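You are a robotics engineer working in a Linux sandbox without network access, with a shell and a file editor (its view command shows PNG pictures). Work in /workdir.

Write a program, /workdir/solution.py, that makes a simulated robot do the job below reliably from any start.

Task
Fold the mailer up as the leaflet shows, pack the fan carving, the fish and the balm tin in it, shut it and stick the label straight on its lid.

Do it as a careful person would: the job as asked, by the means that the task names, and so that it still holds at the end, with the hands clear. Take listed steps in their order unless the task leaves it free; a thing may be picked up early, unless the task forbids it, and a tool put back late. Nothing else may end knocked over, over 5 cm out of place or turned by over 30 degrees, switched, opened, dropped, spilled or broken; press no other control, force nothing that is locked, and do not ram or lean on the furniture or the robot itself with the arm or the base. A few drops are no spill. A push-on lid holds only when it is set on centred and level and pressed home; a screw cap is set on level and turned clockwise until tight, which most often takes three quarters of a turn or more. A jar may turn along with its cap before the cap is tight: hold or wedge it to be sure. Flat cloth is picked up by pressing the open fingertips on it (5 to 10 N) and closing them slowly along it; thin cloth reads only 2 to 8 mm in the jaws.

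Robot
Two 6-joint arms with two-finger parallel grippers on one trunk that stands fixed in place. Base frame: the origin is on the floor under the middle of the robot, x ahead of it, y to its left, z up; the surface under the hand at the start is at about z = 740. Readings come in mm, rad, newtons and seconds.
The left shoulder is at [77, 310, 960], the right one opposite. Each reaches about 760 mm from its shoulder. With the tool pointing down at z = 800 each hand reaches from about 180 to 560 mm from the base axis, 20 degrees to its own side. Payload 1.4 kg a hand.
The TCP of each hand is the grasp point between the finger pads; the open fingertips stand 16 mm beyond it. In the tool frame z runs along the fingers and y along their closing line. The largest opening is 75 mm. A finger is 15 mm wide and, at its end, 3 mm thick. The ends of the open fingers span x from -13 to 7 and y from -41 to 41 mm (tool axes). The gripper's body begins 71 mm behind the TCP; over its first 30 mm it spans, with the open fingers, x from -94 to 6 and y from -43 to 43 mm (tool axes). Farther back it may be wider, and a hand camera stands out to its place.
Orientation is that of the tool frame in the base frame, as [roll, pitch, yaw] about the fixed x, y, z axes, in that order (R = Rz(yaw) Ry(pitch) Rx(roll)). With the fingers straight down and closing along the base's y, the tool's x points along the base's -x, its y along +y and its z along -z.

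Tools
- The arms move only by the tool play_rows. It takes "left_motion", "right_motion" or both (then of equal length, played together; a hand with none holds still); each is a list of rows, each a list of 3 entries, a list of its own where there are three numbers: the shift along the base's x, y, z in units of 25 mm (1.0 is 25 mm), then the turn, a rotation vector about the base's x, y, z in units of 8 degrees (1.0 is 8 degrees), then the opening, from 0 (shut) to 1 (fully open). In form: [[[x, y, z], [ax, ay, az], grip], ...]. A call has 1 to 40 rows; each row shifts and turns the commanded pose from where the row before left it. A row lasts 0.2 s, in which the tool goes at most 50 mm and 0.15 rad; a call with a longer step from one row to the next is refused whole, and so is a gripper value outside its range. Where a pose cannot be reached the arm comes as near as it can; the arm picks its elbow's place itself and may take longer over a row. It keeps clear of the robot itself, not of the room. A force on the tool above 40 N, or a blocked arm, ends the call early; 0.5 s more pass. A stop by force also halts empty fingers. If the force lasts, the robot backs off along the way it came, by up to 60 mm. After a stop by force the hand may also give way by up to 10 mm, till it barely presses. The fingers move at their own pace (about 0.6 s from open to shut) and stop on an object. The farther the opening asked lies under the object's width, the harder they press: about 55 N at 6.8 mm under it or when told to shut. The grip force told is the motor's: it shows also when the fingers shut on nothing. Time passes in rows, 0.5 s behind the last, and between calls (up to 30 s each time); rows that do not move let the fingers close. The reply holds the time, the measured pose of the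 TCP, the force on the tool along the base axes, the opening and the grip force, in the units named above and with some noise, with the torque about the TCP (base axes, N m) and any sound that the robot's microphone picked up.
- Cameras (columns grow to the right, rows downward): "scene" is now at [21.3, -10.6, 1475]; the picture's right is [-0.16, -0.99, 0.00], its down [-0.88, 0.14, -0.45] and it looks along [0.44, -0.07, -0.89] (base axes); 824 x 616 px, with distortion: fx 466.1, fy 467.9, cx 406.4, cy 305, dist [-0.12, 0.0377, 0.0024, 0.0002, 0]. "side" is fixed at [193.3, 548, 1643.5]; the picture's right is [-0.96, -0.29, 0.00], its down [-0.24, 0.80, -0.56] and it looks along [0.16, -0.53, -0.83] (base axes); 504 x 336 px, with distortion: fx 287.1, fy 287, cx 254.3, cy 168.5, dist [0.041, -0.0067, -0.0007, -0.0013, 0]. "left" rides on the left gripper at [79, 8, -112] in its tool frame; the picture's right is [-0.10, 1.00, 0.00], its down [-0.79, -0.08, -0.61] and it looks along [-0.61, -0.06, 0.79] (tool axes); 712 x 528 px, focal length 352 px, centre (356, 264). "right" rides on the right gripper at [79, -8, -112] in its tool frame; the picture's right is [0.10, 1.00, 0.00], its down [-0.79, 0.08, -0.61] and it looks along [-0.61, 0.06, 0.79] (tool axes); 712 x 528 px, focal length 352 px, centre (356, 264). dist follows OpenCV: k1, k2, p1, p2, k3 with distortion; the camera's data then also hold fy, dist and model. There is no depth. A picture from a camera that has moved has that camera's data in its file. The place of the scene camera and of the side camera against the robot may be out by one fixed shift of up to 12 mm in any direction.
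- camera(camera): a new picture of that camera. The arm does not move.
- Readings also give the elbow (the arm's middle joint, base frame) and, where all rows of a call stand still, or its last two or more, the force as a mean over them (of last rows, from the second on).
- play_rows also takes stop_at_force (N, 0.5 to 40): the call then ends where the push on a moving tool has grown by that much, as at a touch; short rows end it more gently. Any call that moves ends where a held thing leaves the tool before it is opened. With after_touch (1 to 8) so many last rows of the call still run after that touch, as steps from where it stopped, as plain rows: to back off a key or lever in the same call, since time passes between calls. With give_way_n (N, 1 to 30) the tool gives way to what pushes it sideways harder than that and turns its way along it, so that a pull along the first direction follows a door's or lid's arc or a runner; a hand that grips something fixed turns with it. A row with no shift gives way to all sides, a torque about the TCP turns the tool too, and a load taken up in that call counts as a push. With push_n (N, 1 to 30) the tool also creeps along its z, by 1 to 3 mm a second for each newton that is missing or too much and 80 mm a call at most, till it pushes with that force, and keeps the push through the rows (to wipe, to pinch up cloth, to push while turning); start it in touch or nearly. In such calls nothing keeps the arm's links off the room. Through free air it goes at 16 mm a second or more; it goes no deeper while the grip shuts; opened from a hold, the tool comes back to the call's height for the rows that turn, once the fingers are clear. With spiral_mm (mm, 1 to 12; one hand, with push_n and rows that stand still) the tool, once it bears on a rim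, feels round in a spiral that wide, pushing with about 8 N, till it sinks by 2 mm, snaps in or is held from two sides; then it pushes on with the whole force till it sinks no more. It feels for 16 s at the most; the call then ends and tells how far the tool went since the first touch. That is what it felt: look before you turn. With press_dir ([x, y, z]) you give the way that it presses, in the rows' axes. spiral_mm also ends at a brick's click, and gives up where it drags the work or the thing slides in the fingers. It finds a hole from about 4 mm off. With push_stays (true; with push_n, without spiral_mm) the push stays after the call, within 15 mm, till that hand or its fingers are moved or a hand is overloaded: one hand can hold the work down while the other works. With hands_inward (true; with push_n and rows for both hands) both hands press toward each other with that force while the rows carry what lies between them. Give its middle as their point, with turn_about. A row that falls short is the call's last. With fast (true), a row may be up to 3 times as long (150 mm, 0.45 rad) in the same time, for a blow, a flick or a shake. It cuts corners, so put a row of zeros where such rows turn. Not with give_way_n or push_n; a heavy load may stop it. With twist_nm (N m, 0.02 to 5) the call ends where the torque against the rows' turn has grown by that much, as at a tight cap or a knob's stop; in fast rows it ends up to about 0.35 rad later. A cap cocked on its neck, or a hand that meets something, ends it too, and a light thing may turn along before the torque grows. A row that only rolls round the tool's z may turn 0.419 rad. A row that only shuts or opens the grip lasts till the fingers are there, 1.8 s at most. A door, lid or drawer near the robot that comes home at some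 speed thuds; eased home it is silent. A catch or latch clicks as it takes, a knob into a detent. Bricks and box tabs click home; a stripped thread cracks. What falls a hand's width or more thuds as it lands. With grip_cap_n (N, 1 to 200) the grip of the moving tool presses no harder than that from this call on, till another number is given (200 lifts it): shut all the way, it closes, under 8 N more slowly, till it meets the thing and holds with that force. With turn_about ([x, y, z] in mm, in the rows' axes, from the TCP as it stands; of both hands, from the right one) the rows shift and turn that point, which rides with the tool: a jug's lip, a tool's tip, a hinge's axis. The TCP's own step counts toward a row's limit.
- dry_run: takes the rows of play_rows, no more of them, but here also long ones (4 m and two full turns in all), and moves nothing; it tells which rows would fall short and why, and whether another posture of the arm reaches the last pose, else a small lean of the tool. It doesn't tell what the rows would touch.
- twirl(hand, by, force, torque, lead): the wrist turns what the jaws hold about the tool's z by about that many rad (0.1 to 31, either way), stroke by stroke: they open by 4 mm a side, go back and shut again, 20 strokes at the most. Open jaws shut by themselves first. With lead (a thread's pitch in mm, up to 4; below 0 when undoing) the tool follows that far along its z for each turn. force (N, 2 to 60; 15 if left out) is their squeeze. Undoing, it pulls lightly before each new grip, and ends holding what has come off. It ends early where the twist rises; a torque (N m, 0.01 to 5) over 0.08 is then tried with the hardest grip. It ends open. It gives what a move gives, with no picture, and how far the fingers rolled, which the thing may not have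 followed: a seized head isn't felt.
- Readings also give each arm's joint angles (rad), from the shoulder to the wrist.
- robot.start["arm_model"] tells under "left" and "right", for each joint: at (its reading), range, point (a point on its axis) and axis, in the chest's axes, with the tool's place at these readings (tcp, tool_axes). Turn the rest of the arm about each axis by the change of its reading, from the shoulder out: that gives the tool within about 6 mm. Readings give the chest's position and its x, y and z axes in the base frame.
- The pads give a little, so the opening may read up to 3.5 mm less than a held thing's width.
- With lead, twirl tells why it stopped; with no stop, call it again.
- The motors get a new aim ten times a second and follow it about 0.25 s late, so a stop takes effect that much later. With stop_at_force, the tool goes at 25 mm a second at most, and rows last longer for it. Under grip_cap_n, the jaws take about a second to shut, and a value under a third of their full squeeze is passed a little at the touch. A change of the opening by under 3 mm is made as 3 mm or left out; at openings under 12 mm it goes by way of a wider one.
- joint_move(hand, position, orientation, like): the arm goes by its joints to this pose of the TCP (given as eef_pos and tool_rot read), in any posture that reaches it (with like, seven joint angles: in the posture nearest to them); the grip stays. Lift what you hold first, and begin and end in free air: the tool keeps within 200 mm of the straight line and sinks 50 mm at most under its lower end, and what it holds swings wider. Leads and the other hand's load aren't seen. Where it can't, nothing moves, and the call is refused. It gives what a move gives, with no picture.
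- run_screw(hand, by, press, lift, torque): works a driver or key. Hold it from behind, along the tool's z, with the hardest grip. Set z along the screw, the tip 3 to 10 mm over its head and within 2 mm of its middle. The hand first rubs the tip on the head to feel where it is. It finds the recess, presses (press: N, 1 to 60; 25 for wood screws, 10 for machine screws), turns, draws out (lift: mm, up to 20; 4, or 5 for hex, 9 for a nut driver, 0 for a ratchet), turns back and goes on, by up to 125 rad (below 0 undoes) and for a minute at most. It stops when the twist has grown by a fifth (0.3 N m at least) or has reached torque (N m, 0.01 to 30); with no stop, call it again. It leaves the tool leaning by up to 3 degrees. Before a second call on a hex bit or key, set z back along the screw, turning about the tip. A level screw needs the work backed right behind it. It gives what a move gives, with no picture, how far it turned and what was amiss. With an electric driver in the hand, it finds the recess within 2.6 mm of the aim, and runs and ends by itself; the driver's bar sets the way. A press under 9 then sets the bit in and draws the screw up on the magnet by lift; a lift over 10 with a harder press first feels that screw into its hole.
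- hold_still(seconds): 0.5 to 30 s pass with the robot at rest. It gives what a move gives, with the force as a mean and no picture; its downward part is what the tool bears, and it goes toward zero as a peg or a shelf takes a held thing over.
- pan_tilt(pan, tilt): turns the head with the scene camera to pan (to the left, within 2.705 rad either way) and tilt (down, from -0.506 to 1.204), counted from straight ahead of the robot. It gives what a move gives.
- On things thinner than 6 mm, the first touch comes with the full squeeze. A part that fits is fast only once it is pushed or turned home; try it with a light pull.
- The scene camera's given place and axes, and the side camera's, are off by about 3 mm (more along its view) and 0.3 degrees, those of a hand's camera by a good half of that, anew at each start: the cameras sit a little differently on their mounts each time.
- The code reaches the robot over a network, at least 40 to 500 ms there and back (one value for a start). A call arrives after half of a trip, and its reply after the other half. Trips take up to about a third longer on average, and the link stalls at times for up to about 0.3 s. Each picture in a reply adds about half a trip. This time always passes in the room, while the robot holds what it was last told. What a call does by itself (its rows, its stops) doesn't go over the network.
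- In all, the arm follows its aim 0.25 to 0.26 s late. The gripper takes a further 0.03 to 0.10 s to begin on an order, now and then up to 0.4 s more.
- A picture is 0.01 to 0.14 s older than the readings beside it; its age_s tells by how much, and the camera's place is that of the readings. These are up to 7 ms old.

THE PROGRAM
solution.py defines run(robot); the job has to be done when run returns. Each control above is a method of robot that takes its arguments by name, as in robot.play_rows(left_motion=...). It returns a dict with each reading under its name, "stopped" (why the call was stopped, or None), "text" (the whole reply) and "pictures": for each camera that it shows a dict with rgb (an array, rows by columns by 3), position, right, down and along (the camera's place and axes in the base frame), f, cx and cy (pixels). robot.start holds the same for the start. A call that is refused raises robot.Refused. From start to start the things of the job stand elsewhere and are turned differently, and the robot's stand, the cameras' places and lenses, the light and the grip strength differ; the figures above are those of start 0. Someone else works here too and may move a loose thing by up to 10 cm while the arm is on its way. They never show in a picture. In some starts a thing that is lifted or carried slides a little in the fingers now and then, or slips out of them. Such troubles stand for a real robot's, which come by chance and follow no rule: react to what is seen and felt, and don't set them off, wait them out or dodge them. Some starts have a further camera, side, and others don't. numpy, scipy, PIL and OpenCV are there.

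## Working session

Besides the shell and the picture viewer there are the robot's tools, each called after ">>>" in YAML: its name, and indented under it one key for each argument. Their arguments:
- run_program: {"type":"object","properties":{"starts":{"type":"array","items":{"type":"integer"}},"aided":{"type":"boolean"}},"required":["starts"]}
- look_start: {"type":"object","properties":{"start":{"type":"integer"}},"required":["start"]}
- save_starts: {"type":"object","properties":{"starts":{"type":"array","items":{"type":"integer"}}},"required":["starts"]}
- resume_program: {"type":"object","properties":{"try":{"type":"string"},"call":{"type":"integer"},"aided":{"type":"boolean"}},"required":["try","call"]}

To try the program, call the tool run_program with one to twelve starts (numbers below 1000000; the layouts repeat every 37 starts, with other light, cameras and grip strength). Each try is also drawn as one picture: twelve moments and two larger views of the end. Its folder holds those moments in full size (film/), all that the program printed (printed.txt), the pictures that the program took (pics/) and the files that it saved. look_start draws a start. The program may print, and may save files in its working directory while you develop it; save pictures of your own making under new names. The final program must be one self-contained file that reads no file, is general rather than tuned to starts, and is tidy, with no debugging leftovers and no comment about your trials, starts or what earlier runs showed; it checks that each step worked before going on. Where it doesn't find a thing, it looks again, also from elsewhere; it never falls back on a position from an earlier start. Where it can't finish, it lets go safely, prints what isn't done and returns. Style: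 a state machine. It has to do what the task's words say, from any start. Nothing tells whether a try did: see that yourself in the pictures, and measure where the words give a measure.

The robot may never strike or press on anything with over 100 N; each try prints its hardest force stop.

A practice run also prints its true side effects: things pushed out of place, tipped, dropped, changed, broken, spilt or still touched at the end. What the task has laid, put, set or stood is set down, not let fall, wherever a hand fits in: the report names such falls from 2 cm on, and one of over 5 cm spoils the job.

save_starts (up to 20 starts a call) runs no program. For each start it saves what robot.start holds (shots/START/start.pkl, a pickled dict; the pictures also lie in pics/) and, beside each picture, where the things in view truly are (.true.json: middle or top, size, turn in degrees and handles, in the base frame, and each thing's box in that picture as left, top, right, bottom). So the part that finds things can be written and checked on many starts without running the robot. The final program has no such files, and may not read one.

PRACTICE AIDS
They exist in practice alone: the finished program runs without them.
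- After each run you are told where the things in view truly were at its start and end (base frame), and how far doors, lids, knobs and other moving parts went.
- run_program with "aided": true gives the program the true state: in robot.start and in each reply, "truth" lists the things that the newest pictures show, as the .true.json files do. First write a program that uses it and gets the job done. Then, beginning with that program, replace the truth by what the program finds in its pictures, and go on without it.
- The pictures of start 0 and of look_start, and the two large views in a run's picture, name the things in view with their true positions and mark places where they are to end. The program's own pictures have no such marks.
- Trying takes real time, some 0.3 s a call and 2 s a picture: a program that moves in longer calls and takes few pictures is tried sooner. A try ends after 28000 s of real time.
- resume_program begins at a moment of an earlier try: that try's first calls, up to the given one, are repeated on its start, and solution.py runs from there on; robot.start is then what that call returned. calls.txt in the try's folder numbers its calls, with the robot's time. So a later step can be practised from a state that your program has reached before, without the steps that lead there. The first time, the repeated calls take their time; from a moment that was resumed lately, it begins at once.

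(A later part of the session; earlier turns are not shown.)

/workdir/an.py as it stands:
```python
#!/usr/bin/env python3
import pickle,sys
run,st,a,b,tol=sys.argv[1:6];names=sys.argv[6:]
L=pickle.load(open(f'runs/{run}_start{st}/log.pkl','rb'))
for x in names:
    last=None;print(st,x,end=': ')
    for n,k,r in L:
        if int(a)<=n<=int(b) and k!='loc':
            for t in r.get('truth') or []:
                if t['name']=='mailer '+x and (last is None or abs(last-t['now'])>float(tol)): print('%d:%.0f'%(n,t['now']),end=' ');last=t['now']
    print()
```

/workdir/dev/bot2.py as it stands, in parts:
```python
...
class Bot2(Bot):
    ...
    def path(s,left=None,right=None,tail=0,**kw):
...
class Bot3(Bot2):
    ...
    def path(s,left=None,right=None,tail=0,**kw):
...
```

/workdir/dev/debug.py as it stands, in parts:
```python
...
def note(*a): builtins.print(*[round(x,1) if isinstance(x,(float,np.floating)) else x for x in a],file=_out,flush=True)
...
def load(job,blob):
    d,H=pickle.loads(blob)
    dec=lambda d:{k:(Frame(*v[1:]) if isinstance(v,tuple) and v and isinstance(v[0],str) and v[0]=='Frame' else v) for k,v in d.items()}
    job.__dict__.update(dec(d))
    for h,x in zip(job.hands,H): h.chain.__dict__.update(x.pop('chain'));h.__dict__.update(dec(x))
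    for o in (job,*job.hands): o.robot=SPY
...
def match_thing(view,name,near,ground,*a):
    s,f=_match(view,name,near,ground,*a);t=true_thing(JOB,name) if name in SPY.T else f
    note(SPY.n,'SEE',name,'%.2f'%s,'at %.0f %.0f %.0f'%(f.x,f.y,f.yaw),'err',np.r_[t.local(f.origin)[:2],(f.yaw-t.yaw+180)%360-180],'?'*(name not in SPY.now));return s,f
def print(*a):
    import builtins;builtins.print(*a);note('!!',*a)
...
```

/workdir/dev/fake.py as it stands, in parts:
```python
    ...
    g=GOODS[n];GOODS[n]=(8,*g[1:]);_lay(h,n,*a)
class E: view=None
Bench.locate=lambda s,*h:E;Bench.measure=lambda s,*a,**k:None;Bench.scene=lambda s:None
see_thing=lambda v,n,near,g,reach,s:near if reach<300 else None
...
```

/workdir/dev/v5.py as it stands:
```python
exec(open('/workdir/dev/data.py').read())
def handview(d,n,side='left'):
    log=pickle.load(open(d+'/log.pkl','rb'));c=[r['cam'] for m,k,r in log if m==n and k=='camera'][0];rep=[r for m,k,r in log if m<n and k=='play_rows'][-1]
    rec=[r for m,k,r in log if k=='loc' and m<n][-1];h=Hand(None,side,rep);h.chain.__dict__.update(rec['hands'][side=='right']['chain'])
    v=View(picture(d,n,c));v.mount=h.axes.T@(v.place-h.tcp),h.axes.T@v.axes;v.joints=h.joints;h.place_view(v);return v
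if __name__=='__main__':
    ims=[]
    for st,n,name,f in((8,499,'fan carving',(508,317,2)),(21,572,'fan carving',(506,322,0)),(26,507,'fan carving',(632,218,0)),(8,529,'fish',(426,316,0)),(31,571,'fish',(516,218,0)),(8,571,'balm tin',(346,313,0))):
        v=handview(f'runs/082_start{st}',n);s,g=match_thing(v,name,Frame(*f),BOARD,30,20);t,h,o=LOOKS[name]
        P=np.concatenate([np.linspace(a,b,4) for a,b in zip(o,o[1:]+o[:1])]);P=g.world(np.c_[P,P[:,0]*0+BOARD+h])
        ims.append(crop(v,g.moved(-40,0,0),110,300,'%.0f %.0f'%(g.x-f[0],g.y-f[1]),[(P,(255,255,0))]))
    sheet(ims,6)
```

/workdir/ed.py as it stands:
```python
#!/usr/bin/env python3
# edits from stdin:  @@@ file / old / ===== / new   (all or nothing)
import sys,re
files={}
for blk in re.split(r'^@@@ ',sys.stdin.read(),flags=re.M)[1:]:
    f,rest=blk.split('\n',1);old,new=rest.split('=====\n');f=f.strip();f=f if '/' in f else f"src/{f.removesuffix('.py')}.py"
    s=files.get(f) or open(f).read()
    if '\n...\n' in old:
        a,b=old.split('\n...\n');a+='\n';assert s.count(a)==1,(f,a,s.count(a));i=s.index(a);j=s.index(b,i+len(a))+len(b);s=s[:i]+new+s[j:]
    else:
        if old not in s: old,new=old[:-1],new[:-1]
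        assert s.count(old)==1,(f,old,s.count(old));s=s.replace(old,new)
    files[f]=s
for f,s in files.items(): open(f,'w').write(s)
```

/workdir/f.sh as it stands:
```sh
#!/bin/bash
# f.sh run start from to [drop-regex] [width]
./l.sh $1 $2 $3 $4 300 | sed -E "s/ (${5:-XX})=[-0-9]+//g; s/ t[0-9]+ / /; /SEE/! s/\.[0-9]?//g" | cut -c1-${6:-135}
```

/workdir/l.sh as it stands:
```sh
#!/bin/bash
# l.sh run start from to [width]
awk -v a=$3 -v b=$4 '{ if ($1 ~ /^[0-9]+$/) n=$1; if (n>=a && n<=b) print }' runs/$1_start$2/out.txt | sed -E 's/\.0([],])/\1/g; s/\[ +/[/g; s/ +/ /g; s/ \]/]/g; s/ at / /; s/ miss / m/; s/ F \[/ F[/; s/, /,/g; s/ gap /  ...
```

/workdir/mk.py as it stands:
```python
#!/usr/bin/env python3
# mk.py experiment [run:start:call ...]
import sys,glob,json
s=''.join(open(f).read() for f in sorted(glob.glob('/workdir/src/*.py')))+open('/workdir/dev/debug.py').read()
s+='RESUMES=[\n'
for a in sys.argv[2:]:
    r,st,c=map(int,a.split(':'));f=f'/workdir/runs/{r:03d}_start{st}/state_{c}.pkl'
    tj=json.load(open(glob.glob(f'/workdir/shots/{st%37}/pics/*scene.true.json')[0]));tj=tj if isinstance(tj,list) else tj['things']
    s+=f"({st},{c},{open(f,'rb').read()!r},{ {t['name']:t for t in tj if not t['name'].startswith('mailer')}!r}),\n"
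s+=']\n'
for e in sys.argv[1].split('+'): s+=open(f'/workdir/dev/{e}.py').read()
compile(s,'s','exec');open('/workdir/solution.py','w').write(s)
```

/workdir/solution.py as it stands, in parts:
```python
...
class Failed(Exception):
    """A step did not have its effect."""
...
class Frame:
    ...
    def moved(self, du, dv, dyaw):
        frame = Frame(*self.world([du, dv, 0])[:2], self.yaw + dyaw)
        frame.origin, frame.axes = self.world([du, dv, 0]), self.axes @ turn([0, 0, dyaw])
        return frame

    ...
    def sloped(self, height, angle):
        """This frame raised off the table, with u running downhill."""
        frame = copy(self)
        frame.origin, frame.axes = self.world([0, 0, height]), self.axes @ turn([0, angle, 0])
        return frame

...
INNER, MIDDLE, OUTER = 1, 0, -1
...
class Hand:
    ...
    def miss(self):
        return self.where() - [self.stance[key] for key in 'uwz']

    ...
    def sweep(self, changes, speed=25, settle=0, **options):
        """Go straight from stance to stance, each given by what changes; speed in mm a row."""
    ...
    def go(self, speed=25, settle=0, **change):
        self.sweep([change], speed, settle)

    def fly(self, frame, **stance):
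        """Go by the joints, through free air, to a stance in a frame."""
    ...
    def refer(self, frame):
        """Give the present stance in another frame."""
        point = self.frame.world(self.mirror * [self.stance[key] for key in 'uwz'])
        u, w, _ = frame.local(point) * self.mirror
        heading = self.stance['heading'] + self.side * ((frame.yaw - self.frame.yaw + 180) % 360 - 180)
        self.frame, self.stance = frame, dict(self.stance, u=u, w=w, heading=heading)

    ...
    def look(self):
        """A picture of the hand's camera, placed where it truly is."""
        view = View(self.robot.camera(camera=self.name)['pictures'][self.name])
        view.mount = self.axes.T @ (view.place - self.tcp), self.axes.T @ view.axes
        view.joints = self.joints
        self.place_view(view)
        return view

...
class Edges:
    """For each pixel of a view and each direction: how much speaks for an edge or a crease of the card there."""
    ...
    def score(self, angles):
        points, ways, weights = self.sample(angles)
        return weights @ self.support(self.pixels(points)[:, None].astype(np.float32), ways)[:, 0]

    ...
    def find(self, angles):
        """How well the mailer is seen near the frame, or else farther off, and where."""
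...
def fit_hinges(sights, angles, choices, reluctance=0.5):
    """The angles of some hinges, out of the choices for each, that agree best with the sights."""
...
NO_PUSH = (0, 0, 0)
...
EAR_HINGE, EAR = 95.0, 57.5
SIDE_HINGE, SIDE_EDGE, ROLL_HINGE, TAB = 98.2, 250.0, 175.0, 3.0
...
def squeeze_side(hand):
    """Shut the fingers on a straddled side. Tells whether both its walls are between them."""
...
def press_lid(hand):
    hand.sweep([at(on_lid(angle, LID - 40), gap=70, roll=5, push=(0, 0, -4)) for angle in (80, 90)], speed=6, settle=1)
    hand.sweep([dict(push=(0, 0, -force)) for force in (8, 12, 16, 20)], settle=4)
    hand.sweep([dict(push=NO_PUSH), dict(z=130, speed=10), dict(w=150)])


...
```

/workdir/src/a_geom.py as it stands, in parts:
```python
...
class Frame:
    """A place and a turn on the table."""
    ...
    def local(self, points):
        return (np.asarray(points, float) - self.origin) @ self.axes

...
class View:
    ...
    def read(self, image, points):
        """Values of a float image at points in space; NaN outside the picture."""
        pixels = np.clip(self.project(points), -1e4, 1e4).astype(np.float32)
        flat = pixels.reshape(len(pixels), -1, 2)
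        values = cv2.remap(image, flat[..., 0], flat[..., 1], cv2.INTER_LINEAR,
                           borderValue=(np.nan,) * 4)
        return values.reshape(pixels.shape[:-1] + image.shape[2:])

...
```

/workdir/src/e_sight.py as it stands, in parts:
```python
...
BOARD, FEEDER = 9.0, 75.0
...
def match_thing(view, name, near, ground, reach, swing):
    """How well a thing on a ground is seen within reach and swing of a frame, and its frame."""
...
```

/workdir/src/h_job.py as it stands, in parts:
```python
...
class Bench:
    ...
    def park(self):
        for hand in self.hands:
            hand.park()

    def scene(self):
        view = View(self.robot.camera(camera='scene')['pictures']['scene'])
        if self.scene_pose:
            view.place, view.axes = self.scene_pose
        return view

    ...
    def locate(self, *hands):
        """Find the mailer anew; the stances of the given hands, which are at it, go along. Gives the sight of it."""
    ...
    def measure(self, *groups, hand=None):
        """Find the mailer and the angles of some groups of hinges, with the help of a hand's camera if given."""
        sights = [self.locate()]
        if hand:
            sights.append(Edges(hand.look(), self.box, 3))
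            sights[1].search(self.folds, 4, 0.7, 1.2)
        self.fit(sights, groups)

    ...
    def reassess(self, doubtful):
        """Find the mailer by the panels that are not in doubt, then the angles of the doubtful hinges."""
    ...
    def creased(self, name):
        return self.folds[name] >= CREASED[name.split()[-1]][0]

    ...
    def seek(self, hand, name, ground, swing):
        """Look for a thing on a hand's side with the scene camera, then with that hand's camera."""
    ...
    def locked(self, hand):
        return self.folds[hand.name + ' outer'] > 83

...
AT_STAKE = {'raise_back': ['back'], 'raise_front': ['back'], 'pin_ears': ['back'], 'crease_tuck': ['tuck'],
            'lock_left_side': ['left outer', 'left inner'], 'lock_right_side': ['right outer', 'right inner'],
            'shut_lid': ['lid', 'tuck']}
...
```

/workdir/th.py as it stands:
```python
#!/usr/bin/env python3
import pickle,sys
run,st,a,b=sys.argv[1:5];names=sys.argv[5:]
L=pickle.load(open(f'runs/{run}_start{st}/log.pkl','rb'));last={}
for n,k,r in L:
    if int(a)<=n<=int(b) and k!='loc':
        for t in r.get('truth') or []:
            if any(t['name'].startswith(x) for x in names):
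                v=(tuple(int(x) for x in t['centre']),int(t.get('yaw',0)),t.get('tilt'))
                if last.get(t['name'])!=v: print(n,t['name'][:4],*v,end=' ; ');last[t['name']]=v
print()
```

```bash
cd /workdir && for s in 0 2 4 5 6 7 9 13 14 22; do ./an.py 085 $s 680 1100 2.5 lid | cut -c1-200; grep "FIT lid\|THING" runs/085_start$s/out.txt | cut -c1-90; done; ./f.sh 085 6 844 858 "XX" 200 | grep -v NEAR; ./an.py 085 6 826 1100 1.5 "left lid wing" "right lid wing" "lid flap" "tuck flap"
```

```text
0 lid: 680:-0 713:3 743:-0 781:14 783:34 785:60 789:65 791:89 
   THING fan carving [ 13.3 -41.9] yaw 75.8 tilt 0 [743.0, 759.0] 
   THING fish [ 7.2 10.1] yaw 89.8 tilt 0 [743.0, 760.0] 
   THING balm tin [ 0.1 50.1] yaw -0.2 tilt 0 [743.0, 759.0] 
800 FIT lid=92/91?;
   THING label [-12.  -21.6] yaw 0.8 tilt 2 [811.0, 815.0] 
2 lid: 680:-2 723:2 732:-0 791:14 793:34 795:59 797:62 799:65 801:89 838:91 
   THING fan carving [  2.3 -41.9] yaw 72.1 tilt 0 [743.0, 759.0] 
   THING fish [0.3 9.1] yaw 85.1 tilt 0 [743.0, 760.0] 
   THING balm tin [ 2.2 49.1] yaw -4.9 tilt 0 [743.0, 759.0] 
810 FIT lid=92/91?;
   THING label [  1.6 -22.3] yaw -0.1 tilt 2 [812.0, 816.0] 
4 lid: 681:-0 753:5 755:1 772:7 776:1 815:4 821:14 823:35 825:61 829:67 831:90 
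   THING fan carving [  7.  -40.9] yaw 74.1 tilt 0 [743.0, 759.0] 
   THING fish [4.  7.1] yaw 88.1 tilt 0 [743.0, 760.0] 
   THING balm tin [-0.  48.1] yaw 1.1 tilt 0 [743.0, 759.0] 
840 FIT lid=92/91?;
   THING label [ -3.2 -18.3] yaw 0.9 tilt 2 [813.0, 816.0] 
5 lid: 680:-1 718:13 720:34 722:59 728:90 
   THING fan carving [  8.8 -40.9] yaw 73.4 tilt 0 [743.0, 759.0] 
   THING fish [ 3.2 10.1] yaw 90.4 tilt 0 [743.0, 760.0] 
   THING balm tin [-0.5 50.2] yaw -0.6 tilt 0 [743.0, 759.0] 
737 FIT lid=92/91?;
   THING label [ -0.2 -18.9] yaw -0.2 tilt 2 [813.0, 816.0] 
6 lid: 682:-0 772:5 774:-0 840:13 842:35 844:60 846:62 848:66 850:83 905:88 909:91 
   THING fan carving [  5.7 -43.9] yaw 73.7 tilt 0 [743.0, 759.0] 
   THING fish [3.7 3.1] yaw 90.7 tilt 0 [743.0, 760.0] 
   THING balm tin [ 0.8 44.1] yaw -61.3 tilt 0 [743.0, 759.0] 
859 FIT lid=87/84?;
   THING label [  1.2 -20.9] yaw 1.5 tilt 2 [813.0, 816.0] 
7 lid: 681:-0 758:13 760:38 762:61 766:67 768:90 
   THING fan carving [  6.3 -37.5] yaw 74.2 tilt 0 [743.0, 759.0] 
   THING fish [-8.9 35.7] yaw 83.2 tilt 0 [743.0, 760.0] 
   THING balm tin [ 1.4 61.6] yaw -7.8 tilt 25 [741.0, 779.0] 
777 FIT lid=92/91?;
   THING label [  3.1 -22. ] yaw 0.3 tilt 2 [813.0, 816.0] 
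9 lid: 684:-0 762:5 766:-0 809:3 811:13 813:35 815:59 817:63 819:66 821:91 
   THING fan carving [ 13.  -40.7] yaw 72.3 tilt 0 [743.0, 759.0] 
   THING fish [6.7 8.3] yaw 91.3 tilt 0 [743.0, 760.0] 
   THING balm tin [ 1.4 48.2] yaw -4.7 tilt 0 [743.0, 759.0] 
830 FIT lid=92/92?;
   THING label [ -1.3 -18.9] yaw 0.7 tilt 2 [813.0, 816.0] 
13 lid: 681:-1 694:5 696:-0 713:4 717:0 758:3 762:12 764:35 766:61 770:66 772:90 
   THING fan carving [ -4.1 -41.2] yaw 69.4 tilt 0 [743.0, 759.0] 
   THING fish [-1.8  8.8] yaw 85.4 tilt 0 [743.0, 760.0] 
   THING balm tin [ 3.6 50.9] yaw -1.6 tilt 0 [743.0, 759.0] 
781 FIT lid=92/91?;
   THING label [ -6.3 -21. ] yaw -0.6 tilt 2 [812.0, 816.0] 
14 lid: 707:-1 881:2 883:14 885:37 887:61 891:68 893:90 
   THING fan carving [  8.5 -42.6] yaw 74.7 tilt 0 [743.0, 759.0] 
   THING fish [3.4 9.3] yaw 89.7 tilt 0 [743.0, 760.0] 
   THING balm tin [ 0.5 48.2] yaw -5.3 tilt 0 [743.0, 759.0] 
902 FIT lid=92/91?;
22 lid: 700:-1 757:2 776:10 780:1 819:4 825:14 827:36 829:61 833:66 835:90 
   THING fan carving [  7.8 -38.9] yaw 71.4 tilt 0 [743.0, 759.0] 
   THING fish [6.6 9.1] yaw 91.4 tilt 0 [743.0, 760.0] 
   THING balm tin [-0.6 47.1] yaw -1.6 tilt 0 [743.0, 759.0] 
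844 FIT lid=92/91?;
   THING label [-10.4 -18.3] yaw 0.4 tilt 2 [812.0, 816.0] 
844 lower_lid r [-48 5 89] m[-0 0 -1] F[0 -0 4] p32 g51 | [356,28,741] -89 0 B=91 F=90 Lw=98 L=60 Rfe=90 Ri=96 Rw=103 Ro=90 Rt=84 T=114
846 lower_lid r [-5 7 112] m[2 2 -0] F[-2 -1 1] p16 g53 | [357,29,741] -89 0 B=91 F=90 Lw=98 L=62 Rfe=90 Ri=96 Rw=103 Ro=90 Rt=84 T=106
848 lower_lid r [-2 4 105] m[10 -0 2] F[-1 -2 3] p3 g67 | [357,29,741] -89 0 F=89 Lw=98 Lt=79 L=66 Rfe=90 Ri=96 Rw=103 Ro=90 Rt=84 T=105
850 press_lid r [-10 1 82] m[7 -3 6] F[-2 -4 17] p-3 g69 | [357,32,741] -89 0 B=91 F=89 Lw=98 L=83 Rfe=90 Ri=96 Rw=103 Ro=90 Rt=83 T=96
852 press_lid r [-10 3 75] m[7 -1 0] F[-3 -6 24] p-3 g69 | [357,32,741] -89 0 F=89 Lw=98 L=84 Rbe=90 Rfe=90 Ri=96 Rw=105 Ro=90 Rt=83 T=95
854 press_lid r [-18 152 129] m[0 2 -0] F[4 0 0] p-5 g70 | [356,31,741] -89 0 Lbe=90 Lw=98 Lo=90 Lt=78 Rbe=90 Rfe=90 Ri=96 Rw=106 Ro=90 Rt=83
856 shut_lid* l [298 449 178] m[-2 -1 -1] F[1 1 -0] p-0 g73 | [356,31,741] -89 0 F=89 L=84 Rbe=90 Rfe=90 Ri=96 Rw=106 Ro=90 Rt=83 T=95
858 shut_lid* r [298 451 177] m[-1 1 -2] F[-4 2 -2] p-0 g70 | [356,31,741] -89 0 Lbe=90 Lfe=90 Li=101 Lw=98 Lo=90 Lt=78
6 left lid wing: 826:98 
6 right lid wing: 826:104 854:106 905:103 
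6 lid flap: 
6 tuck flap: 828:67 834:74 836:93 838:107 840:114 846:106 850:96 905:92 909:88 
```

```bash
cd /workdir && grep -n "Setback" runs/085_start{6,7}/out.txt | cut -c1-170; grep -B12 -m1 "Setback in pack" runs/085_start7/out.txt | cut -c1-130;  grep -B8 -m1 "Setback in pack" runs/085_start6/out.txt | cut -c1-130; ./th.py 085 7 400 680 fish balm fan; ./th.py 085 6 520 680 fish balm fan
```

```text
runs/085_start6/out.txt:371:!! Setback in pack: stopped in row 10 (left hand): the held thing left the tool; the commanded pose is now the measured one
runs/085_start6/out.txt:508:!! Setback in stick_label: the label is not in the fingers
runs/085_start7/out.txt:333:!! Setback in pack: stopped in row 27 (left hand): the held thing left the tool; the commanded pose is now the measured one
597 touch_down l t582 at [  0.1 -18.6   6.8] miss [ 0.1 -1.3 -0.4] F [-0.8 -0.1  2.6] p-0 gap 60.0 | [352.0, -1.0, 741.0] -89.0 0 
  NEAR 599 left tray -2 step 0/1 finger
599 touch_down l t582 at [  0.1 -18.6   6.5] miss [ 0.1 -1.3  0.6] F [-1.8  0.9  4. ] p-0 gap 60.0 | [352.0, -1.0, 741.0] -89.0 0 
  NEAR 601 left tray -4 step 0/1 finger
601 touch_down l t583 at [ -0.1 -18.2   6.3] miss [-0.1 -0.9  1.7] F [-2.7  0.6  7.1] p-0 gap 60.0 | [352.0, -1.0, 741.0] -89.0 0 
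  NEAR 603 left tray -0 step 0/6 finger
603 pick l t586 at [ -1.2 -18.1   9.2] miss [-1.2 -0.8  1.4] F [-2.8 -0.9  0. ] p-1 gap 33.8 | [352.0, -1.0, 741.0] -89.0 0 Lbe=90
  NEAR 605 left tray 8 step 0/5 finger
605 pick l t588 at [ -1.6 -18.2  49.7] miss [-1.6 -0.9 -1.5] F [ 0.  -0.8 -3.3] p-1 gap 33.8 | [352.0, -1.0, 741.0] -89.0 0 Lbe=90
606 LOC 353 1 0 moved [ 0.5 -0. ] err [ 0.4 -2.1 -0. ] [49] 
  STOP 608 stopped in row 27 (left hand): the held thing left the tool; the commanded pose is now the measured one
608 lay l t596 at [-7.6 21.3 97.8] miss [-119.1 -288.3   46.5] F [-0.4  1.  -0.5] p31 gap 0.0 | [352.0, -1.0, 741.0] -89.0 0 B=89 
!! Setback in pack: stopped in row 27 (left hand): the held thing left the tool; the commanded pose is now the measured one
662 touch_down l t676 at [-1.8 -3.5 11.1] miss [-1.8 -0.8  2. ] F [-0.3  0.5  9.2] p6 gap 73.8 | [351.0, -1.0, 741.0] -89.0 0 Lbe=
  NEAR 664 left tray -4 step 0/6 finger
664 pick l t679 at [-0.7 -2.7 13.1] miss [-0.7 -0.   2.2] F [ 0.2 -0.4  0.9] p6 gap 48.6 | [351.0, -1.0, 741.0] -89.0 0 Lbe=90 Lfe
  NEAR 666 left tray 8 step 0/5 finger
666 pick l t681 at [-0.9 -2.8 55.5] miss [-0.9 -0.2  0.9] F [ 0.5  0.  -3.3] p6 gap 48.6 | [351.0, -1.0, 741.0] -89.0 0 Lbe=90 Lfe
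667 LOC 352 -6 0 moved [ 0.  -0.5] err [-0.   0.3  0.4] [48] 
  STOP 669 stopped in row 10 (left hand): the held thing left the tool; the commanded pose is now the measured one
669 lay l t686 at [ -9.9 196.   91. ] miss [ -56.8 -117.1   36.4] F [0.9 0.3 0.9] p6 gap 8.6 | [351.0, -1.0, 741.0] -89.0 0 B=89 F
!! Setback in pack: stopped in row 10 (left hand): the held thing left the tool; the commanded pose is now the measured one
401 fan  (543, 319, 757) -90 0 ; 401 fish (463, 321, 757) -90 0 ; 401 balm (383, 320, 757) -90 0 ; 552 fan  (541, 316, 762) -84 6 ; 554 fan  (539, 315, 800) -84 6 ; 557 fan  (344, -33, 842) -17 6 ; 559 fan  (353, -29, 841) -16 5 ; 561 fan  (354, -30, 769) -16 6 ; 563 fan  (353, -30, 766) -16 5 ; 565 fan  (354, -30, 763) -16 5 ; 567 fan  (354, -30, 761) -16 5 ; 569 fan  (354, -31, 758) -16 5 ; 571 fan  (357, -35, 756) -16 5 ; 573 fan  (359, -38, 754) -16 6 ; 575 fan  (358, -38, 753) -16 5 ; 577 fan  (359, -38, 751) -16 0 ; 603 fish (462, 321, 758) -93 0 ; 605 fish (460, 321, 798) -93 0 ; 608 fish (342, 35, 751) -6 0 ; 638 balm (382, 320, 799) -90 0 ; 639 balm (381, 320, 799) -90 0 ; 641 balm (344, 55, 841) -91 1 ; 643 balm (350, 56, 841) -91 1 ; 645 balm (352, 56, 770) -91 1 ; 647 balm (351, 57, 767) -91 1 ; 649 balm (352, 57, 766) -92 6 ; 651 balm (352, 58, 763) -94 13 ; 653 fish (342, 35, 751) -7 0 ; 653 balm (353, 58, 762) -95 17 ; 655 balm (352, 60, 760) -97 25 ; 666 fan  (359, -39, 751) -16 0 ; 666 fish (343, 34, 751) -7 0 ; 666 balm (352, 60, 760) -98 25 ; 668 fan  (357, -22, 751) -16 0 ; 668 fish (341, 51, 752) -7 0 ; 668 balm (351, 77, 760) -98 25 ; 670 fish (341, 51, 751) -7 0 ; 
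521 fan  (554, 316, 757) -89 0 ; 521 fish (474, 316, 757) -89 0 ; 521 balm (394, 314, 757) -89 0 ; 564 fan  (555, 314, 759) -85 4 ; 566 fan  (551, 313, 803) -85 6 ; 569 fan  (343, -32, 844) -18 5 ; 571 fan  (353, -29, 844) -17 5 ; 573 fan  (353, -29, 772) -18 5 ; 575 fan  (354, -30, 768) -18 5 ; 577 fan  (353, -29, 766) -18 5 ; 579 fan  (353, -29, 764) -18 5 ; 581 fan  (353, -29, 760) -18 5 ; 583 fan  (356, -35, 759) -17 5 ; 585 fan  (356, -36, 755) -17 5 ; 587 fan  (356, -36, 753) -17 5 ; 591 fan  (356, -36, 751) -17 0 ; 615 fish (473, 316, 757) -91 0 ; 617 fish (472, 316, 801) -91 0 ; 618 fish (471, 316, 801) -91 0 ; 620 fish (330, 19, 846) -1 1 ; 622 fish (349, 20, 847) 0 1 ; 624 fish (348, 20, 774) -1 1 ; 626 fish (349, 20, 770) -1 1 ; 628 fish (349, 21, 768) -1 1 ; 630 fish (349, 21, 765) -1 1 ; 632 fish (349, 21, 763) -1 1 ; 634 fish (350, 16, 760) -1 1 ; 636 fan  (357, -37, 751) -17 0 ; 636 fish (352, 12, 759) 0 1 ; 638 fish (351, 14, 755) 0 1 ; 640 fish (351, 14, 753) 0 1 ; 642 fish (351, 14, 751) 0 0 ; 644 fan  (357, -38, 751) -17 0 ; 646 fan  (358, -45, 751) -16 0 ; 666 balm (393, 314, 800) -89 0 ; 667 balm (392, 314, 800) -89 0 ; 669 balm (320, 216, 748) -151 0 ; 
```

```bash
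cd /workdir && cat > dev/v9.py <<'E'
__name__='x'
exec(open('/workdir/dev/v5.py').read())
import re
ims=[]
for d in sorted(glob.glob('runs/08[2345]_*')):
    L=open(d+'/out.txt').read().split('\n');log=None
    for k,l in enumerate(L):
        m=re.match(r'(\d+) SEE label (\S+) at (\S+) (\S+) (\S+) err (.*)',l)
        if m and os.path.exists(f'{d}/c{int(m[1]):03d}_right.png') and float(m[2])>0.6:
            n=int(m[1]);v=handview(d,n,'right');f=Frame(*map(float,m.groups()[2:5]))
            H=np.arange(-16,17,2);R=[match_thing(v,'label',f,FEEDER+h,24,5) for h in H];S=np.array([r[0] for r in R]);i=S.argmax()
            log=log or pickle.load(open(d+'/log.pkl','rb'));ev=''
            for l2 in L[k:k+14]:
                m2=re.match(r'(\d+) take_label .*? at \[(.*?)\]',l2)
                if m2 and float(m2[2].split()[2])>150:
                    t=[t for a,b,r in log if a==int(m2[1]) and b=='play_rows' for t in r['truth'] if t['name']=='label'][0];u,w,z=map(float,m2[2].split())
                    ev='top-z %.0f'%(t['foot_top_z'][1]-740-z)
            print(d[5:],n,'err',m[6],'dz',H[i],'%.2f/%.2f'%(S[i],S[8]),'shift',f.local(R[i][1].origin)[:2],ev);break
E
python3 dev/v9.py
```

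```text
083_start19 1017 err [3.2 3.  0.5]  dz 4 0.90/0.85 shift [-4.5 -2.5] top-z -98
083_start8 739 err [-5.   0.7  0. ]  dz 0 0.89/0.89 shift [-0.   0.5] top-z 8
084_start1 853 err [4.2 6.6 0. ]  dz 6 0.81/0.70 shift [-12.   -3.5] top-z 9
084_start17 866 err [0.9 6.  1. ]  dz 0 0.74/0.74 shift [0.5 0. ] top-z 7
084_start18 793 err [-1.4  3.4  0.5]  dz 4 0.85/0.81 shift [-5.  -2.5] top-z 6
084_start19 955 err [3.7 3.  0.5]  dz 2 0.89/0.87 shift [-3.  -1.5] top-z 6
084_start27 886 err [ 0.5 -0.8  0.5]  dz 2 0.74/0.71 shift [-3.  -0.5] top-z 6
084_start29 838 err [6.3 1.  0.5]  dz 6 0.89/0.74 shift [-7. -4.] top-z 1
084_start36 826 err [9.9 6.2 1.5]  dz 6 0.83/0.73 shift [-12.  -4.] top-z 8
084_start5 797 err [ 1.4 -2.1  0.5]  dz 2 0.75/0.74 shift [-2.5 -1. ] 
084_start58 872 err [5.  0.6 0.5]  dz 4 0.87/0.83 shift [-6. -2.] 
084_start63 815 err [ 5.2  4.5 -0.5]  dz 4 0.87/0.81 shift [-7. -2.] top-z 6
085_start0 804 err [13.5  7.5  0. ]  dz 10 0.88/0.61 shift [-10.5  -7. ] top-z 3
085_start13 785 err [7.6 5.8 1. ]  dz 6 0.85/0.75 shift [-11.  -4.] top-z 5
085_start14 906 err [ 1.9 -3.8  1. ]  dz 2 0.90/0.87 shift [-2.5 -1.5] 
085_start2 814 err [-0.8 -2.7  0.5]  dz 2 0.86/0.83 shift [-2.5 -1. ] top-z 8
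085_start22 848 err [11.   1.3  0. ]  dz 8 0.83/0.68 shift [-15.   -5.5] top-z 7
085_start4 844 err [2.5 1.3 0. ]  dz 4 0.84/0.79 shift [-6. -3.] top-z 6
085_start5 741 err [ 1.4 -1.6  1. ]  dz 2 0.83/0.81 shift [-2.  -1.5] 
085_start6 863 err [-0.4  7.1  0. ]  dz 4 0.84/0.78 shift [-5.5 -2. ] top-z -98
085_start7 781 err [-2.1 -4.6 -0.5]  dz 0 0.84/0.84 shift [-0.5  0.5] top-z 7
085_start9 834 err [-0.4  0.3  0.5]  dz 2 0.84/0.83 shift [-3.  -1.5] top-z 8
```

```bash
cd /workdir && ./ed.py <<'E'
@@@ f_moves
def start_side(hand, box, force):
    """Bend a side's inner wall up so far that a finger gets under it."""
    hand.fly(box, u=-30, w=SIDE_EDGE, z=70, roll=4, gap=73, finger=OUTER)
=====
def start_side(hand, box, force, pitch):
    """Bend a side's inner wall up so far that a finger gets under it."""
    hand.fly(box, u=-30, w=SIDE_EDGE, z=70, roll=4, pitch=pitch, gap=73, finger=OUTER)
@@@ f_moves
dict(w=158, z=table + 4, roll=22)]
               + [dict(w=w, z=z, speed=8) for w, z
=====
dict(w=158, z=table + 4, roll=18)]
               + [dict(w=w, z=z, roll=22, speed=8) for w, z
@@@ f_moves
def press_side(hand):
...
def hold_side(hand, box):
=====
def press_side(hand):
    """Press a squeezed side's tabs home with the palm, while the fingers only guide its walls."""
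    hand.clicks, force = 0, 24
    hand.sweep([dict(gap=0)], settle=2, grip_cap_n=2)
    for _ in range(3):
        if hand.squeeze > 12:
            hand.go(gap=hand.gap + 5, settle=1)
            hand.sweep([dict(gap=0)], settle=8, grip_cap_n=4)
    hand.sweep([dict(z=18, push=(0, 0, -share * force)) for share in (0, 0.2, 0.4, 0.6, 0.8, 0.9, 1)], settle=4)
    for _ in range(18):
        full = np.linalg.norm(hand.force) > 32.5 or force > 50
        force += 0 if full else 3
        hand.go(push=(0, 0, -force), settle=8 if full else 4)
        if full and hand.clicks:
            break
    hand.sweep([dict(push=(0, 0, -12)), dict(push=NO_PUSH)])
    hand.sweep([dict(gap=28), dict(z=27, speed=3)], settle=2, grip_cap_n=200)


def lock_side(hand):
    """Shut a straddled side and leave it."""
    hand.sweep([dict(finger=MIDDLE, u=u, w=101 - gap / 2, gap=gap, roll=0, z=25) for u, gap in ((15, 28), (21, 22))],
               speed=10)
    if any(squeeze_side(hand) for _ in range(3)):
        press_side(hand)
    hand.go(w=EAR_HINGE - 1, gap=28 if hand.clicks else 50, settle=2)
    hand.sweep([dict(z=40), dict(u=5, z=110, pitch=30), dict(u=-35, pitch=18), dict(u=-50, w=190, z=125, gap=26)],
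               speed=16)


def hold_side(hand, box):
@@@ e_sight
    return frame if score > (0.45 if name == 'label' else 0.22) else None
=====
    return frame if score > (0.45 if name == 'label' else 0.22) else None


def see_label_closely(view, near):
    """The label's frame in a hand's picture, raised by as much as its size there shows the hand to hang too low."""
    rise = max(np.arange(-9, 17, 1.5), key=lambda rise: match_thing(view, 'label', near, FEEDER + rise, 40, 10)[0])
    label = see_thing(view, 'label', near, FEEDER + rise, 40, 10)
    return label and label.sloped(rise, 0)
@@@ g_pack
dict(u=7, w=-36, heading
=====
dict(u=7, w=-34.5, heading
@@@ g_pack
dict(u=7, w=14, heading
=====
dict(u=7, w=16, heading
@@@ g_pack
dict(u=1, w=50, heading
=====
dict(u=1, w=51.5, heading
@@@ g_pack
    """Pinch the label's free end and peel it off its feeder."""
...
def lay_label(hand, spot):
=====
    """Raise the label's free end on the lower finger, pinch it and peel it off its feeder."""
    hand.refer(label)
    hand.go(u=-66, w=0, z=61, finger=INNER, gap=32, heading=90, roll=-62, speed=12, settle=2)
    hand.go(u=-33, speed=6, settle=1)
    du, _, dz = np.clip(-hand.miss(), -4, 4)
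    hand.frame = label.moved(du, 0, 0).sloped(dz / 2, 0)
    hand.sweep([dict(u=-32.5), dict(u=-31.5, z=75, gap=24), dict(u=-28, z=81, gap=14)], speed=4, settle=1)
    hand.has_label = True
    hand.go(u=-24, z=87, finger=MIDDLE, gap=0, settle=4)
    hand.sweep([dict(u=-25, z=95), dict(u=-23, z=110), dict(u=-19, z=135), dict(z=170, speed=12)], speed=5)


def lay_label(hand, spot):
@@@ h_job
'lid': (86, 90, 92)}
=====
'lid': (89, 90, 92)}
@@@ h_job
        self.box = self.lane = self.scene_pose = None
=====
        self.box = self.lane = self.scene_pose = self.label = None
@@@ h_job
    def spring_back(self, doubtful=()):
...
        limits = {'right wing'
=====
    def check_side(self, hand):
        """Tells whether a side that was rolled in is seen to stay so; notes its angles if it has sprung open."""
        outer, top, inner = side_hinges(hand)
        edges = self.locate()
        sprung = {**self.folds, outer: 50, top: 30, inner: 80}
        sprung.update(fit_hinges([edges], sprung, {outer: np.arange(35, 70, 3), inner: np.arange(50, 105, 5)}))
        if edges.score(sprung) > edges.score(self.folds) + 9:
            self.folds.update({outer: sprung[outer], top: 0, inner: sprung[top] + sprung[inner]})
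        return self.locked(hand)

    def doubt_left_side(self):
        """See whether the left side has come open and let the walls fall."""
        edges = Edges(self.scene(), self.box)
        unrolled = {'front': 50, 'back': 40, 'left outer': 50, 'left top': 0, 'left inner': 100}
        self.folds = max(self.folds, {**self.folds, **unrolled}, key=lambda folds: edges.find(folds)[0])

    def spring_back(self):
        """Note the angles to which the flaps return when no hand holds them."""
        limits = {'right wing'
@@@ h_job
        outer, top, inner = (f'{hand.name} {part}' for part in ('outer', 'top', 'inner'))
=====
        outer, top, inner = side_hinges(hand)
@@@ h_job
            if lock_side(hand):
                return
            self.folds.update({outer: 50, top: 0, inner: 115})
            self.measure([outer, inner])
=====
            lock_side(hand)
            if self.check_side(hand):
                return
@@@ h_job
class Bench:
=====
def side_hinges(hand):
    return [f'{hand.name} {part}' for part in ('outer', 'top', 'inner')]


class Bench:
@@@ h_job
                hand.surveyed = True
=====
                hand.surveyed = True
        self.label = self.seek(self.right, 'label', FEEDER, 45)
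        self.park()
@@@ h_job
                start_side(hand, self.box, force)
=====
                start_side(hand, self.box, force, self.pitch_by_label(hand))
@@@ h_job
    def slide_box(self, x, y):
=====
    def pitch_by_label(self, hand):
        """How far a hand at the blank's side has to lean back to stay clear of the label's free end."""
        if hand is self.left or self.label is None:
            return 0
        return np.clip((112 - self.box.local(self.label.origin)[0]) / 2.5, 0, 14)

    def slide_box(self, x, y):
@@@ h_job
    def lock_right_side(self):
        self.locate()
=====
    def lock_right_side(self):
        if not self.check_side(self.left):
            raise Failed('the left side has come open')
@@@ h_job
    def pack(self):
        self.locate()
=====
    def pack(self):
        if not self.check_side(self.right):
            raise Failed('the right side has come open')
@@@ h_job
        else:
            right.fly(self.box, u=-10, w=5, z=170, heading=90, pitch=42, gap=70, finger=OUTER)
...
        return self.fetch_label
=====
        for w in 5, -20, 25, 5:
            if right.parked:
                right.fly(self.box, u=-10, w=w, z=170, heading=90, pitch=42, gap=70, finger=OUTER)
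            press_lid(right)
            self.park()
            self.folds.update(lid=90, tuck=90)
            self.measure(['lid'])
            if self.creased('lid'):
                return self.fetch_label
            if self.folds['lid'] < 60:
                break
        raise Failed('the lid does not stay shut')
@@@ h_job
        label = see_thing(right.look(), 'label', label, FEEDER, 30, 15)
=====
        label = see_label_closely(right.look(), label)
@@@ h_job
        doubtful = AT_STAKE.get(self.broken_off, [])
        self.spring_back(doubtful)
        self.reassess(doubtful)
=====
        if self.locked(self.left) and self.broken_off.startswith('lock'):
            self.doubt_left_side()
        self.spring_back()
        self.reassess(AT_STAKE.get(self.broken_off, []))
E
python3 - <<'E'
s=open('/workdir/dev/debug.py').read()
s=s.replace("""    note(SPY.n,'SEE',name,'%.2f'%s,""","""    if sys._getframe(1).f_code.co_name=='see_thing': note(SPY.n,'SEE',name,'%.2f'%s,""").replace("""'?'*(name not in SPY.now));return s,f""","""'?'*(name not in SPY.now),*['h',ground]*(name=='label'))
    return s,f""")
open('/workdir/dev/debug.py','w').write(s)
s=open('/workdir/dev/fake.py').read()
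s=s.replace("class E: view=None","class E: view=None\nBench.check_side=lambda s,h:True;see_label_closely=lambda v,n:n.sloped(3,0)")
open('/workdir/dev/fake.py','w').write(s)
E
grep -n "def shut_lid" -A22 src/h_job.py; python3 dev/fake.py; ./mk.py full; python3 -c "import ast;ast.parse(open('/workdir/solution.py').read())"
```

```text
411:    def shut_lid(self):
412-        right, lid = self.right, self.folds['lid']
413-        if lid < 60:
414-            fold_tuck(right, self.box, lid, 110, w=5, force=3)
415-            lower_lid(right, lid)
416-        else:
417-            right.fly(self.box, u=-10, w=5, z=170, heading=90, pitch=42, gap=70, finger=OUTER)
418-        press_lid(right)
419-        self.park()
420-        self.folds.update(lid=90, tuck=90)
421-        self.measure(['lid'])
422-        if not self.creased('lid'):
423-            raise Failed('the lid does not stay shut')
424-        return self.fetch_label
425-
426-    def fetch_label(self):
427-        right = self.right
428-        label = self.seek(right, 'label', FEEDER, 45)
429-        if label is None:
430-            raise Failed('the label is not in sight')
431-        if self.holds(label):
432-            reach_label(self.left, label)
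433-            return self.press_label
Not done: sticking the label on straight
300 -170 846.8000000000001 {('grip_back_ear', 'l'): 4, ('leave_back_ear', 'l'): 7, ('start_tuck', 'r'): 4, ('fold_tuck', 'r'): 3, ('leave_tuck', 'r'): 6, ('fold_wing', 'r'): 20, ('leave_wing', 'r'): 13}
Not done: sticking the label on straight
345 30 844.2 {('hold_lid', 'l'): 13, ('fold_wing', 'r'): 4, ('crease_wings', 'l'): 4, ('fold_wing', 'l'): 19, ('leave_wing', 'l'): 9}
Not done: sticking the label on straight
320 -70 849.4000000000001 {('hold_lid', 'l'): 3, ('fold_wing', 'r'): 16, ('fold_wing', 'l'): 8, ('leave_wing', 'r'): 6}Traceback (most recent call last):
  File "/workdir/./ed.py", line 9, in <module>
    a,b=old.split('\n...\n');a+='\n';assert s.count(a)==1,(f,a,s.count(a));i=s.index(a);j=s.index(b,i+len(a))+len(b);s=s[:i]+new+s[j:]
                                                                                          ~~~~~~~^^^^^^^^^^^^
ValueError: substring not found
```

```bash
cd /workdir && cat ed.py; ls -t /tmp/bash_jobs.*/ | head -3; ls /tmp/bash_jobs.*/$(ls -t /tmp/bash_jobs.*/ | sed -n 2p)
```

```text
#!/usr/bin/env python3
# edits from stdin:  @@@ file / old / ===== / new   (all or nothing)
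import sys,re
files={}
for blk in re.split(r'^@@@ ',sys.stdin.read(),flags=re.M)[1:]:
    f,rest=blk.split('\n',1);old,new=rest.split('=====\n');f=f.strip();f=f if '/' in f else f"src/{f.removesuffix('.py')}.py"
    s=files.get(f) or open(f).read()
    if '\n...\n' in old:
        a,b=old.split('\n...\n');a+='\n';assert s.count(a)==1,(f,a,s.count(a));i=s.index(a);j=s.index(b,i+len(a))+len(b);s=s[:i]+new+s[j:]
    else:
        if old not in s: old,new=old[:-1],new[:-1]
        assert s.count(old)==1,(f,old,s.count(old));s=s.replace(old,new)
    files[f]=s
for f,s in files.items(): open(f,'w').write(s)
303062d04250
303062d04250
```

```bash
cd /workdir && python3 - <<'E'
s=open('ed.py').read()
s=s.replace("i=s.index(a);j=","i=s.index(a)\n        if b not in s[i+len(a):]: b,new=b[:-1],new[:-1]\n        j=").replace("sys.stdin.read()","TXT").replace("files={}","files={};TXT=sys.stdin.read();open('/tmp/last_ed.txt','w').write(TXT)")
open('ed.py','w').write(s)
E
./ed.py <<'E'
@@@ f_moves
def start_side(hand, box, force):
    """Bend a side's inner wall up so far that a finger gets under it."""
    hand.fly(box, u=-30, w=SIDE_EDGE, z=70, roll=4, gap=73, finger=OUTER)
=====
def start_side(hand, box, force, pitch):
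    """Bend a side's inner wall up so far that a finger gets under it."""
    hand.fly(box, u=-30, w=SIDE_EDGE, z=70, roll=4, pitch=pitch, gap=73, finger=OUTER)
@@@ f_moves
dict(w=158, z=table + 4, roll=22)]
               + [dict(w=w, z=z, speed=8) for w, z
=====
dict(w=158, z=table + 4, roll=18)]
               + [dict(w=w, z=z, roll=22, speed=8) for w, z
@@@ f_moves
def press_side(hand):
...
def hold_side(hand, box):
=====
def press_side(hand):
    """Press a squeezed side's tabs home with the palm, while the fingers only guide its walls."""
    hand.clicks, force = 0, 24
    hand.sweep([dict(gap=0)], settle=2, grip_cap_n=2)
    for _ in range(3):
        if hand.squeeze > 12:
            hand.go(gap=hand.gap + 5, settle=1)
            hand.sweep([dict(gap=0)], settle=8, grip_cap_n=4)
    hand.sweep([dict(z=18, push=(0, 0, -share * force)) for share in (0, 0.2, 0.4, 0.6, 0.8, 0.9, 1)], settle=4)
    for _ in range(18):
        full = np.linalg.norm(hand.force) > 32.5 or force > 50
        force += 0 if full else 3
        hand.go(push=(0, 0, -force), settle=8 if full else 4)
        if full and hand.clicks:
            break
    hand.sweep([dict(push=(0, 0, -12)), dict(push=NO_PUSH)])
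    hand.sweep([dict(gap=28), dict(z=27, speed=3)], settle=2, grip_cap_n=200)


def lock_side(hand):
    """Shut a straddled side and leave it."""
    hand.sweep([dict(finger=MIDDLE, u=u, w=101 - gap / 2, gap=gap, roll=0, z=25) for u, gap in ((15, 28), (21, 22))],
               speed=10)
    squeezed = any(squeeze_side(hand) for _ in range(3))
    if squeezed:
        press_side(hand)
    hand.go(w=EAR_HINGE - 1, gap=26 if squeezed else 60, settle=2)
    hand.sweep([dict(z=40), dict(u=5, z=110, pitch=30), dict(u=-35, pitch=18), dict(u=-50, w=190, z=125)], speed=16)


def hold_side(hand, box):
@@@ e_sight
    return frame if score > (0.45 if name == 'label' else 0.22) else None
=====
    return frame if score > (0.45 if name == 'label' else 0.22) else None


def see_label_closely(view, near):
    """The label's frame in a hand's picture, raised by as much as its size there shows the hand to hang too low."""
    rise = max(np.arange(-9, 17, 1.5), key=lambda rise: match_thing(view, 'label', near, FEEDER + rise, 40, 10)[0])
    label = see_thing(view, 'label', near, FEEDER + rise, 40, 10)
    return label and label.sloped(rise, 0)
@@@ g_pack
dict(u=7, w=-36, heading
=====
dict(u=7, w=-34.5, heading
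@@@ g_pack
dict(u=7, w=14, heading
=====
dict(u=7, w=16, heading
@@@ g_pack
dict(u=1, w=50, heading
=====
dict(u=1, w=51.5, heading
@@@ g_pack
    """Pinch the label's free end and peel it off its feeder."""
...
def lay_label(hand, spot):
=====
    """Raise the label's free end on the lower finger, pinch it and peel it off its feeder."""
    hand.refer(label)
    hand.go(u=-66, w=0, z=61, finger=INNER, gap=32, heading=90, roll=-62, speed=12, settle=2)
    hand.go(u=-33, speed=6, settle=1)
    du, _, dz = np.clip(-hand.miss(), -4, 4)
    hand.frame = label.moved(du, 0, 0).sloped(dz / 2, 0)
    hand.sweep([dict(u=-32.5), dict(u=-31.5, z=75, gap=24), dict(u=-28, z=81, gap=14)], speed=4, settle=1)
    hand.has_label = True
    hand.go(u=-24, z=87, finger=MIDDLE, gap=0, settle=4)
    hand.sweep([dict(u=-25, z=95), dict(u=-23, z=110), dict(u=-19, z=135), dict(z=170, speed=12)], speed=5)


def lay_label(hand, spot):
@@@ h_job
'lid': (86, 90, 92)}
=====
'lid': (89, 90, 92)}
@@@ h_job
        self.box = self.lane = self.scene_pose = None
=====
        self.box = self.lane = self.scene_pose = self.label = None
@@@ h_job
    def spring_back(self, doubtful=()):
...
        limits = {'right wing'
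=====
    def check_side(self, hand):
        """Tells whether a side that was rolled in is seen to stay so; notes its angles if it has sprung open."""
        outer, top, inner = side_hinges(hand)
        edges = self.locate()
        sprung = {**self.folds, outer: 50, top: 30, inner: 80}
        sprung.update(fit_hinges([edges], sprung, {outer: np.arange(35, 70, 3), inner: np.arange(50, 105, 5)}))
        if edges.score(sprung) > edges.score(self.folds) + 9:
            self.folds.update({outer: sprung[outer], top: 0, inner: sprung[top] + sprung[inner]})
        return self.locked(hand)

    def doubt_left_side(self):
        """See whether the left side has come open and let the walls fall."""
        edges = Edges(self.scene(), self.box)
        unrolled = {'front': 50, 'back': 40, 'left outer': 50, 'left top': 0, 'left inner': 100}
        self.folds = max(self.folds, {**self.folds, **unrolled}, key=lambda folds: edges.find(folds)[0])

    def spring_back(self):
        """Note the angles to which the flaps return when no hand holds them."""
        limits = {'right wing'
@@@ h_job
        outer, top, inner = (f'{hand.name} {part}' for part in ('outer', 'top', 'inner'))
=====
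        outer, top, inner = side_hinges(hand)
@@@ h_job
            if lock_side(hand):
                return
            self.folds.update({outer: 50, top: 0, inner: 115})
            self.measure([outer, inner])
=====
            lock_side(hand)
            if self.check_side(hand):
                return
@@@ h_job
class Bench:
=====
def side_hinges(hand):
    return [f'{hand.name} {part}' for part in ('outer', 'top', 'inner')]


class Bench:
@@@ h_job
                hand.surveyed = True
=====
                hand.surveyed = True
        self.label = self.seek(self.right, 'label', FEEDER, 45)
        self.park()
@@@ h_job
                start_side(hand, self.box, force)
=====
                start_side(hand, self.box, force, self.pitch_by_label(hand))
@@@ h_job
    def slide_box(self, x, y):
=====
    def pitch_by_label(self, hand):
        """How far a hand at the blank's side has to lean back to stay clear of the label's free end."""
        if hand is self.left or self.label is None:
            return 0
        return np.clip((112 - self.box.local(self.label.origin)[0]) / 2.5, 0, 14)

    def slide_box(self, x, y):
@@@ h_job
    def lock_right_side(self):
        self.locate()
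=====
    def lock_right_side(self):
        if not self.check_side(self.left):
            raise Failed('the left side has come open')
@@@ h_job
    def pack(self):
        self.locate()
=====
    def pack(self):
        if not self.check_side(self.right):
            raise Failed('the right side has come open')
@@@ h_job
        else:
            right.fly(self.box, u=-10, w=5, z=170, heading=90, pitch=42, gap=70, finger=OUTER)
...
        return self.fetch_label
=====
        for w in 5, -20, 25, 5:
            if right.parked:
                right.fly(self.box, u=-10, w=w, z=170, heading=90, pitch=42, gap=70, finger=OUTER)
            press_lid(right)
            self.park()
            self.folds.update(lid=90, tuck=90)
            self.measure(['lid'])
            if self.creased('lid'):
                return self.fetch_label
            if self.folds['lid'] < 60:
                break
        raise Failed('the lid does not stay shut')
@@@ h_job
        label = see_thing(right.look(), 'label', label, FEEDER, 30, 15)
=====
        label = see_label_closely(right.look(), label)
@@@ h_job
        doubtful = AT_STAKE.get(self.broken_off, [])
        self.spring_back(doubtful)
        self.reassess(doubtful)
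=====
        if self.locked(self.left) and self.broken_off.startswith('lock'):
            self.doubt_left_side()
        self.spring_back()
        self.reassess(AT_STAKE.get(self.broken_off, []))
E
python3 dev/fake.py; ./mk.py full; python3 -c "import ast;ast.parse(open('/workdir/solution.py').read())"
cat > /tmp/t.py <<'E'
__name__='x'
exec(open('/workdir/dev/v5.py').read())
v=handview('runs/085_start0',804,'right');t=time.time();f=see_label_closely(v,Frame(468,-452,-3));print(time.time()-t,f.origin,f.yaw)
E
python3 /tmp/t.py; cp -r src old/src_086
```

```text
Not done: sticking the label on straight
300 -170 847.0 {('grip_back_ear', 'l'): 4, ('leave_back_ear', 'l'): 7, ('start_tuck', 'r'): 4, ('fold_tuck', 'r'): 3, ('leave_tuck', 'r'): 6, ('fold_wing', 'r'): 20, ('leave_wing', 'r'): 13}
Not done: sticking the label on straight
345 30 844.4000000000001 {('hold_lid', 'l'): 13, ('fold_wing', 'r'): 4, ('crease_wings', 'l'): 4, ('fold_wing', 'l'): 19, ('leave_wing', 'l'): 9}
Not done: sticking the label on straight
320 -70 849.6 {('hold_lid', 'l'): 3, ('fold_wing', 'r'): 16, ('fold_wing', 'l'): 8, ('leave_wing', 'r'): 6}
2.163949966430664 [ 469.  -451.6  750.5] -3.0
```

```bash
cd /workdir && ./ed.py <<'E'
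@@@ f_moves
    """Shut a straddled side and leave it."""
=====
    """Shut a straddled side and leave it. Tells whether it could be pressed."""
@@@ f_moves
dict(u=-50, w=190, z=125)], speed=16)
=====
dict(u=-50, w=190, z=125)], speed=16)
    return squeezed
@@@ h_job
            lock_side(hand)
            if self.check_side(hand):
=====
            pressed = lock_side(hand)
            if self.check_side(hand) and pressed:
E
python3 dev/fake.py | head -1; ./mk.py full; cp src/* old/src_086/
```

```text
Not done: sticking the label on straight
```

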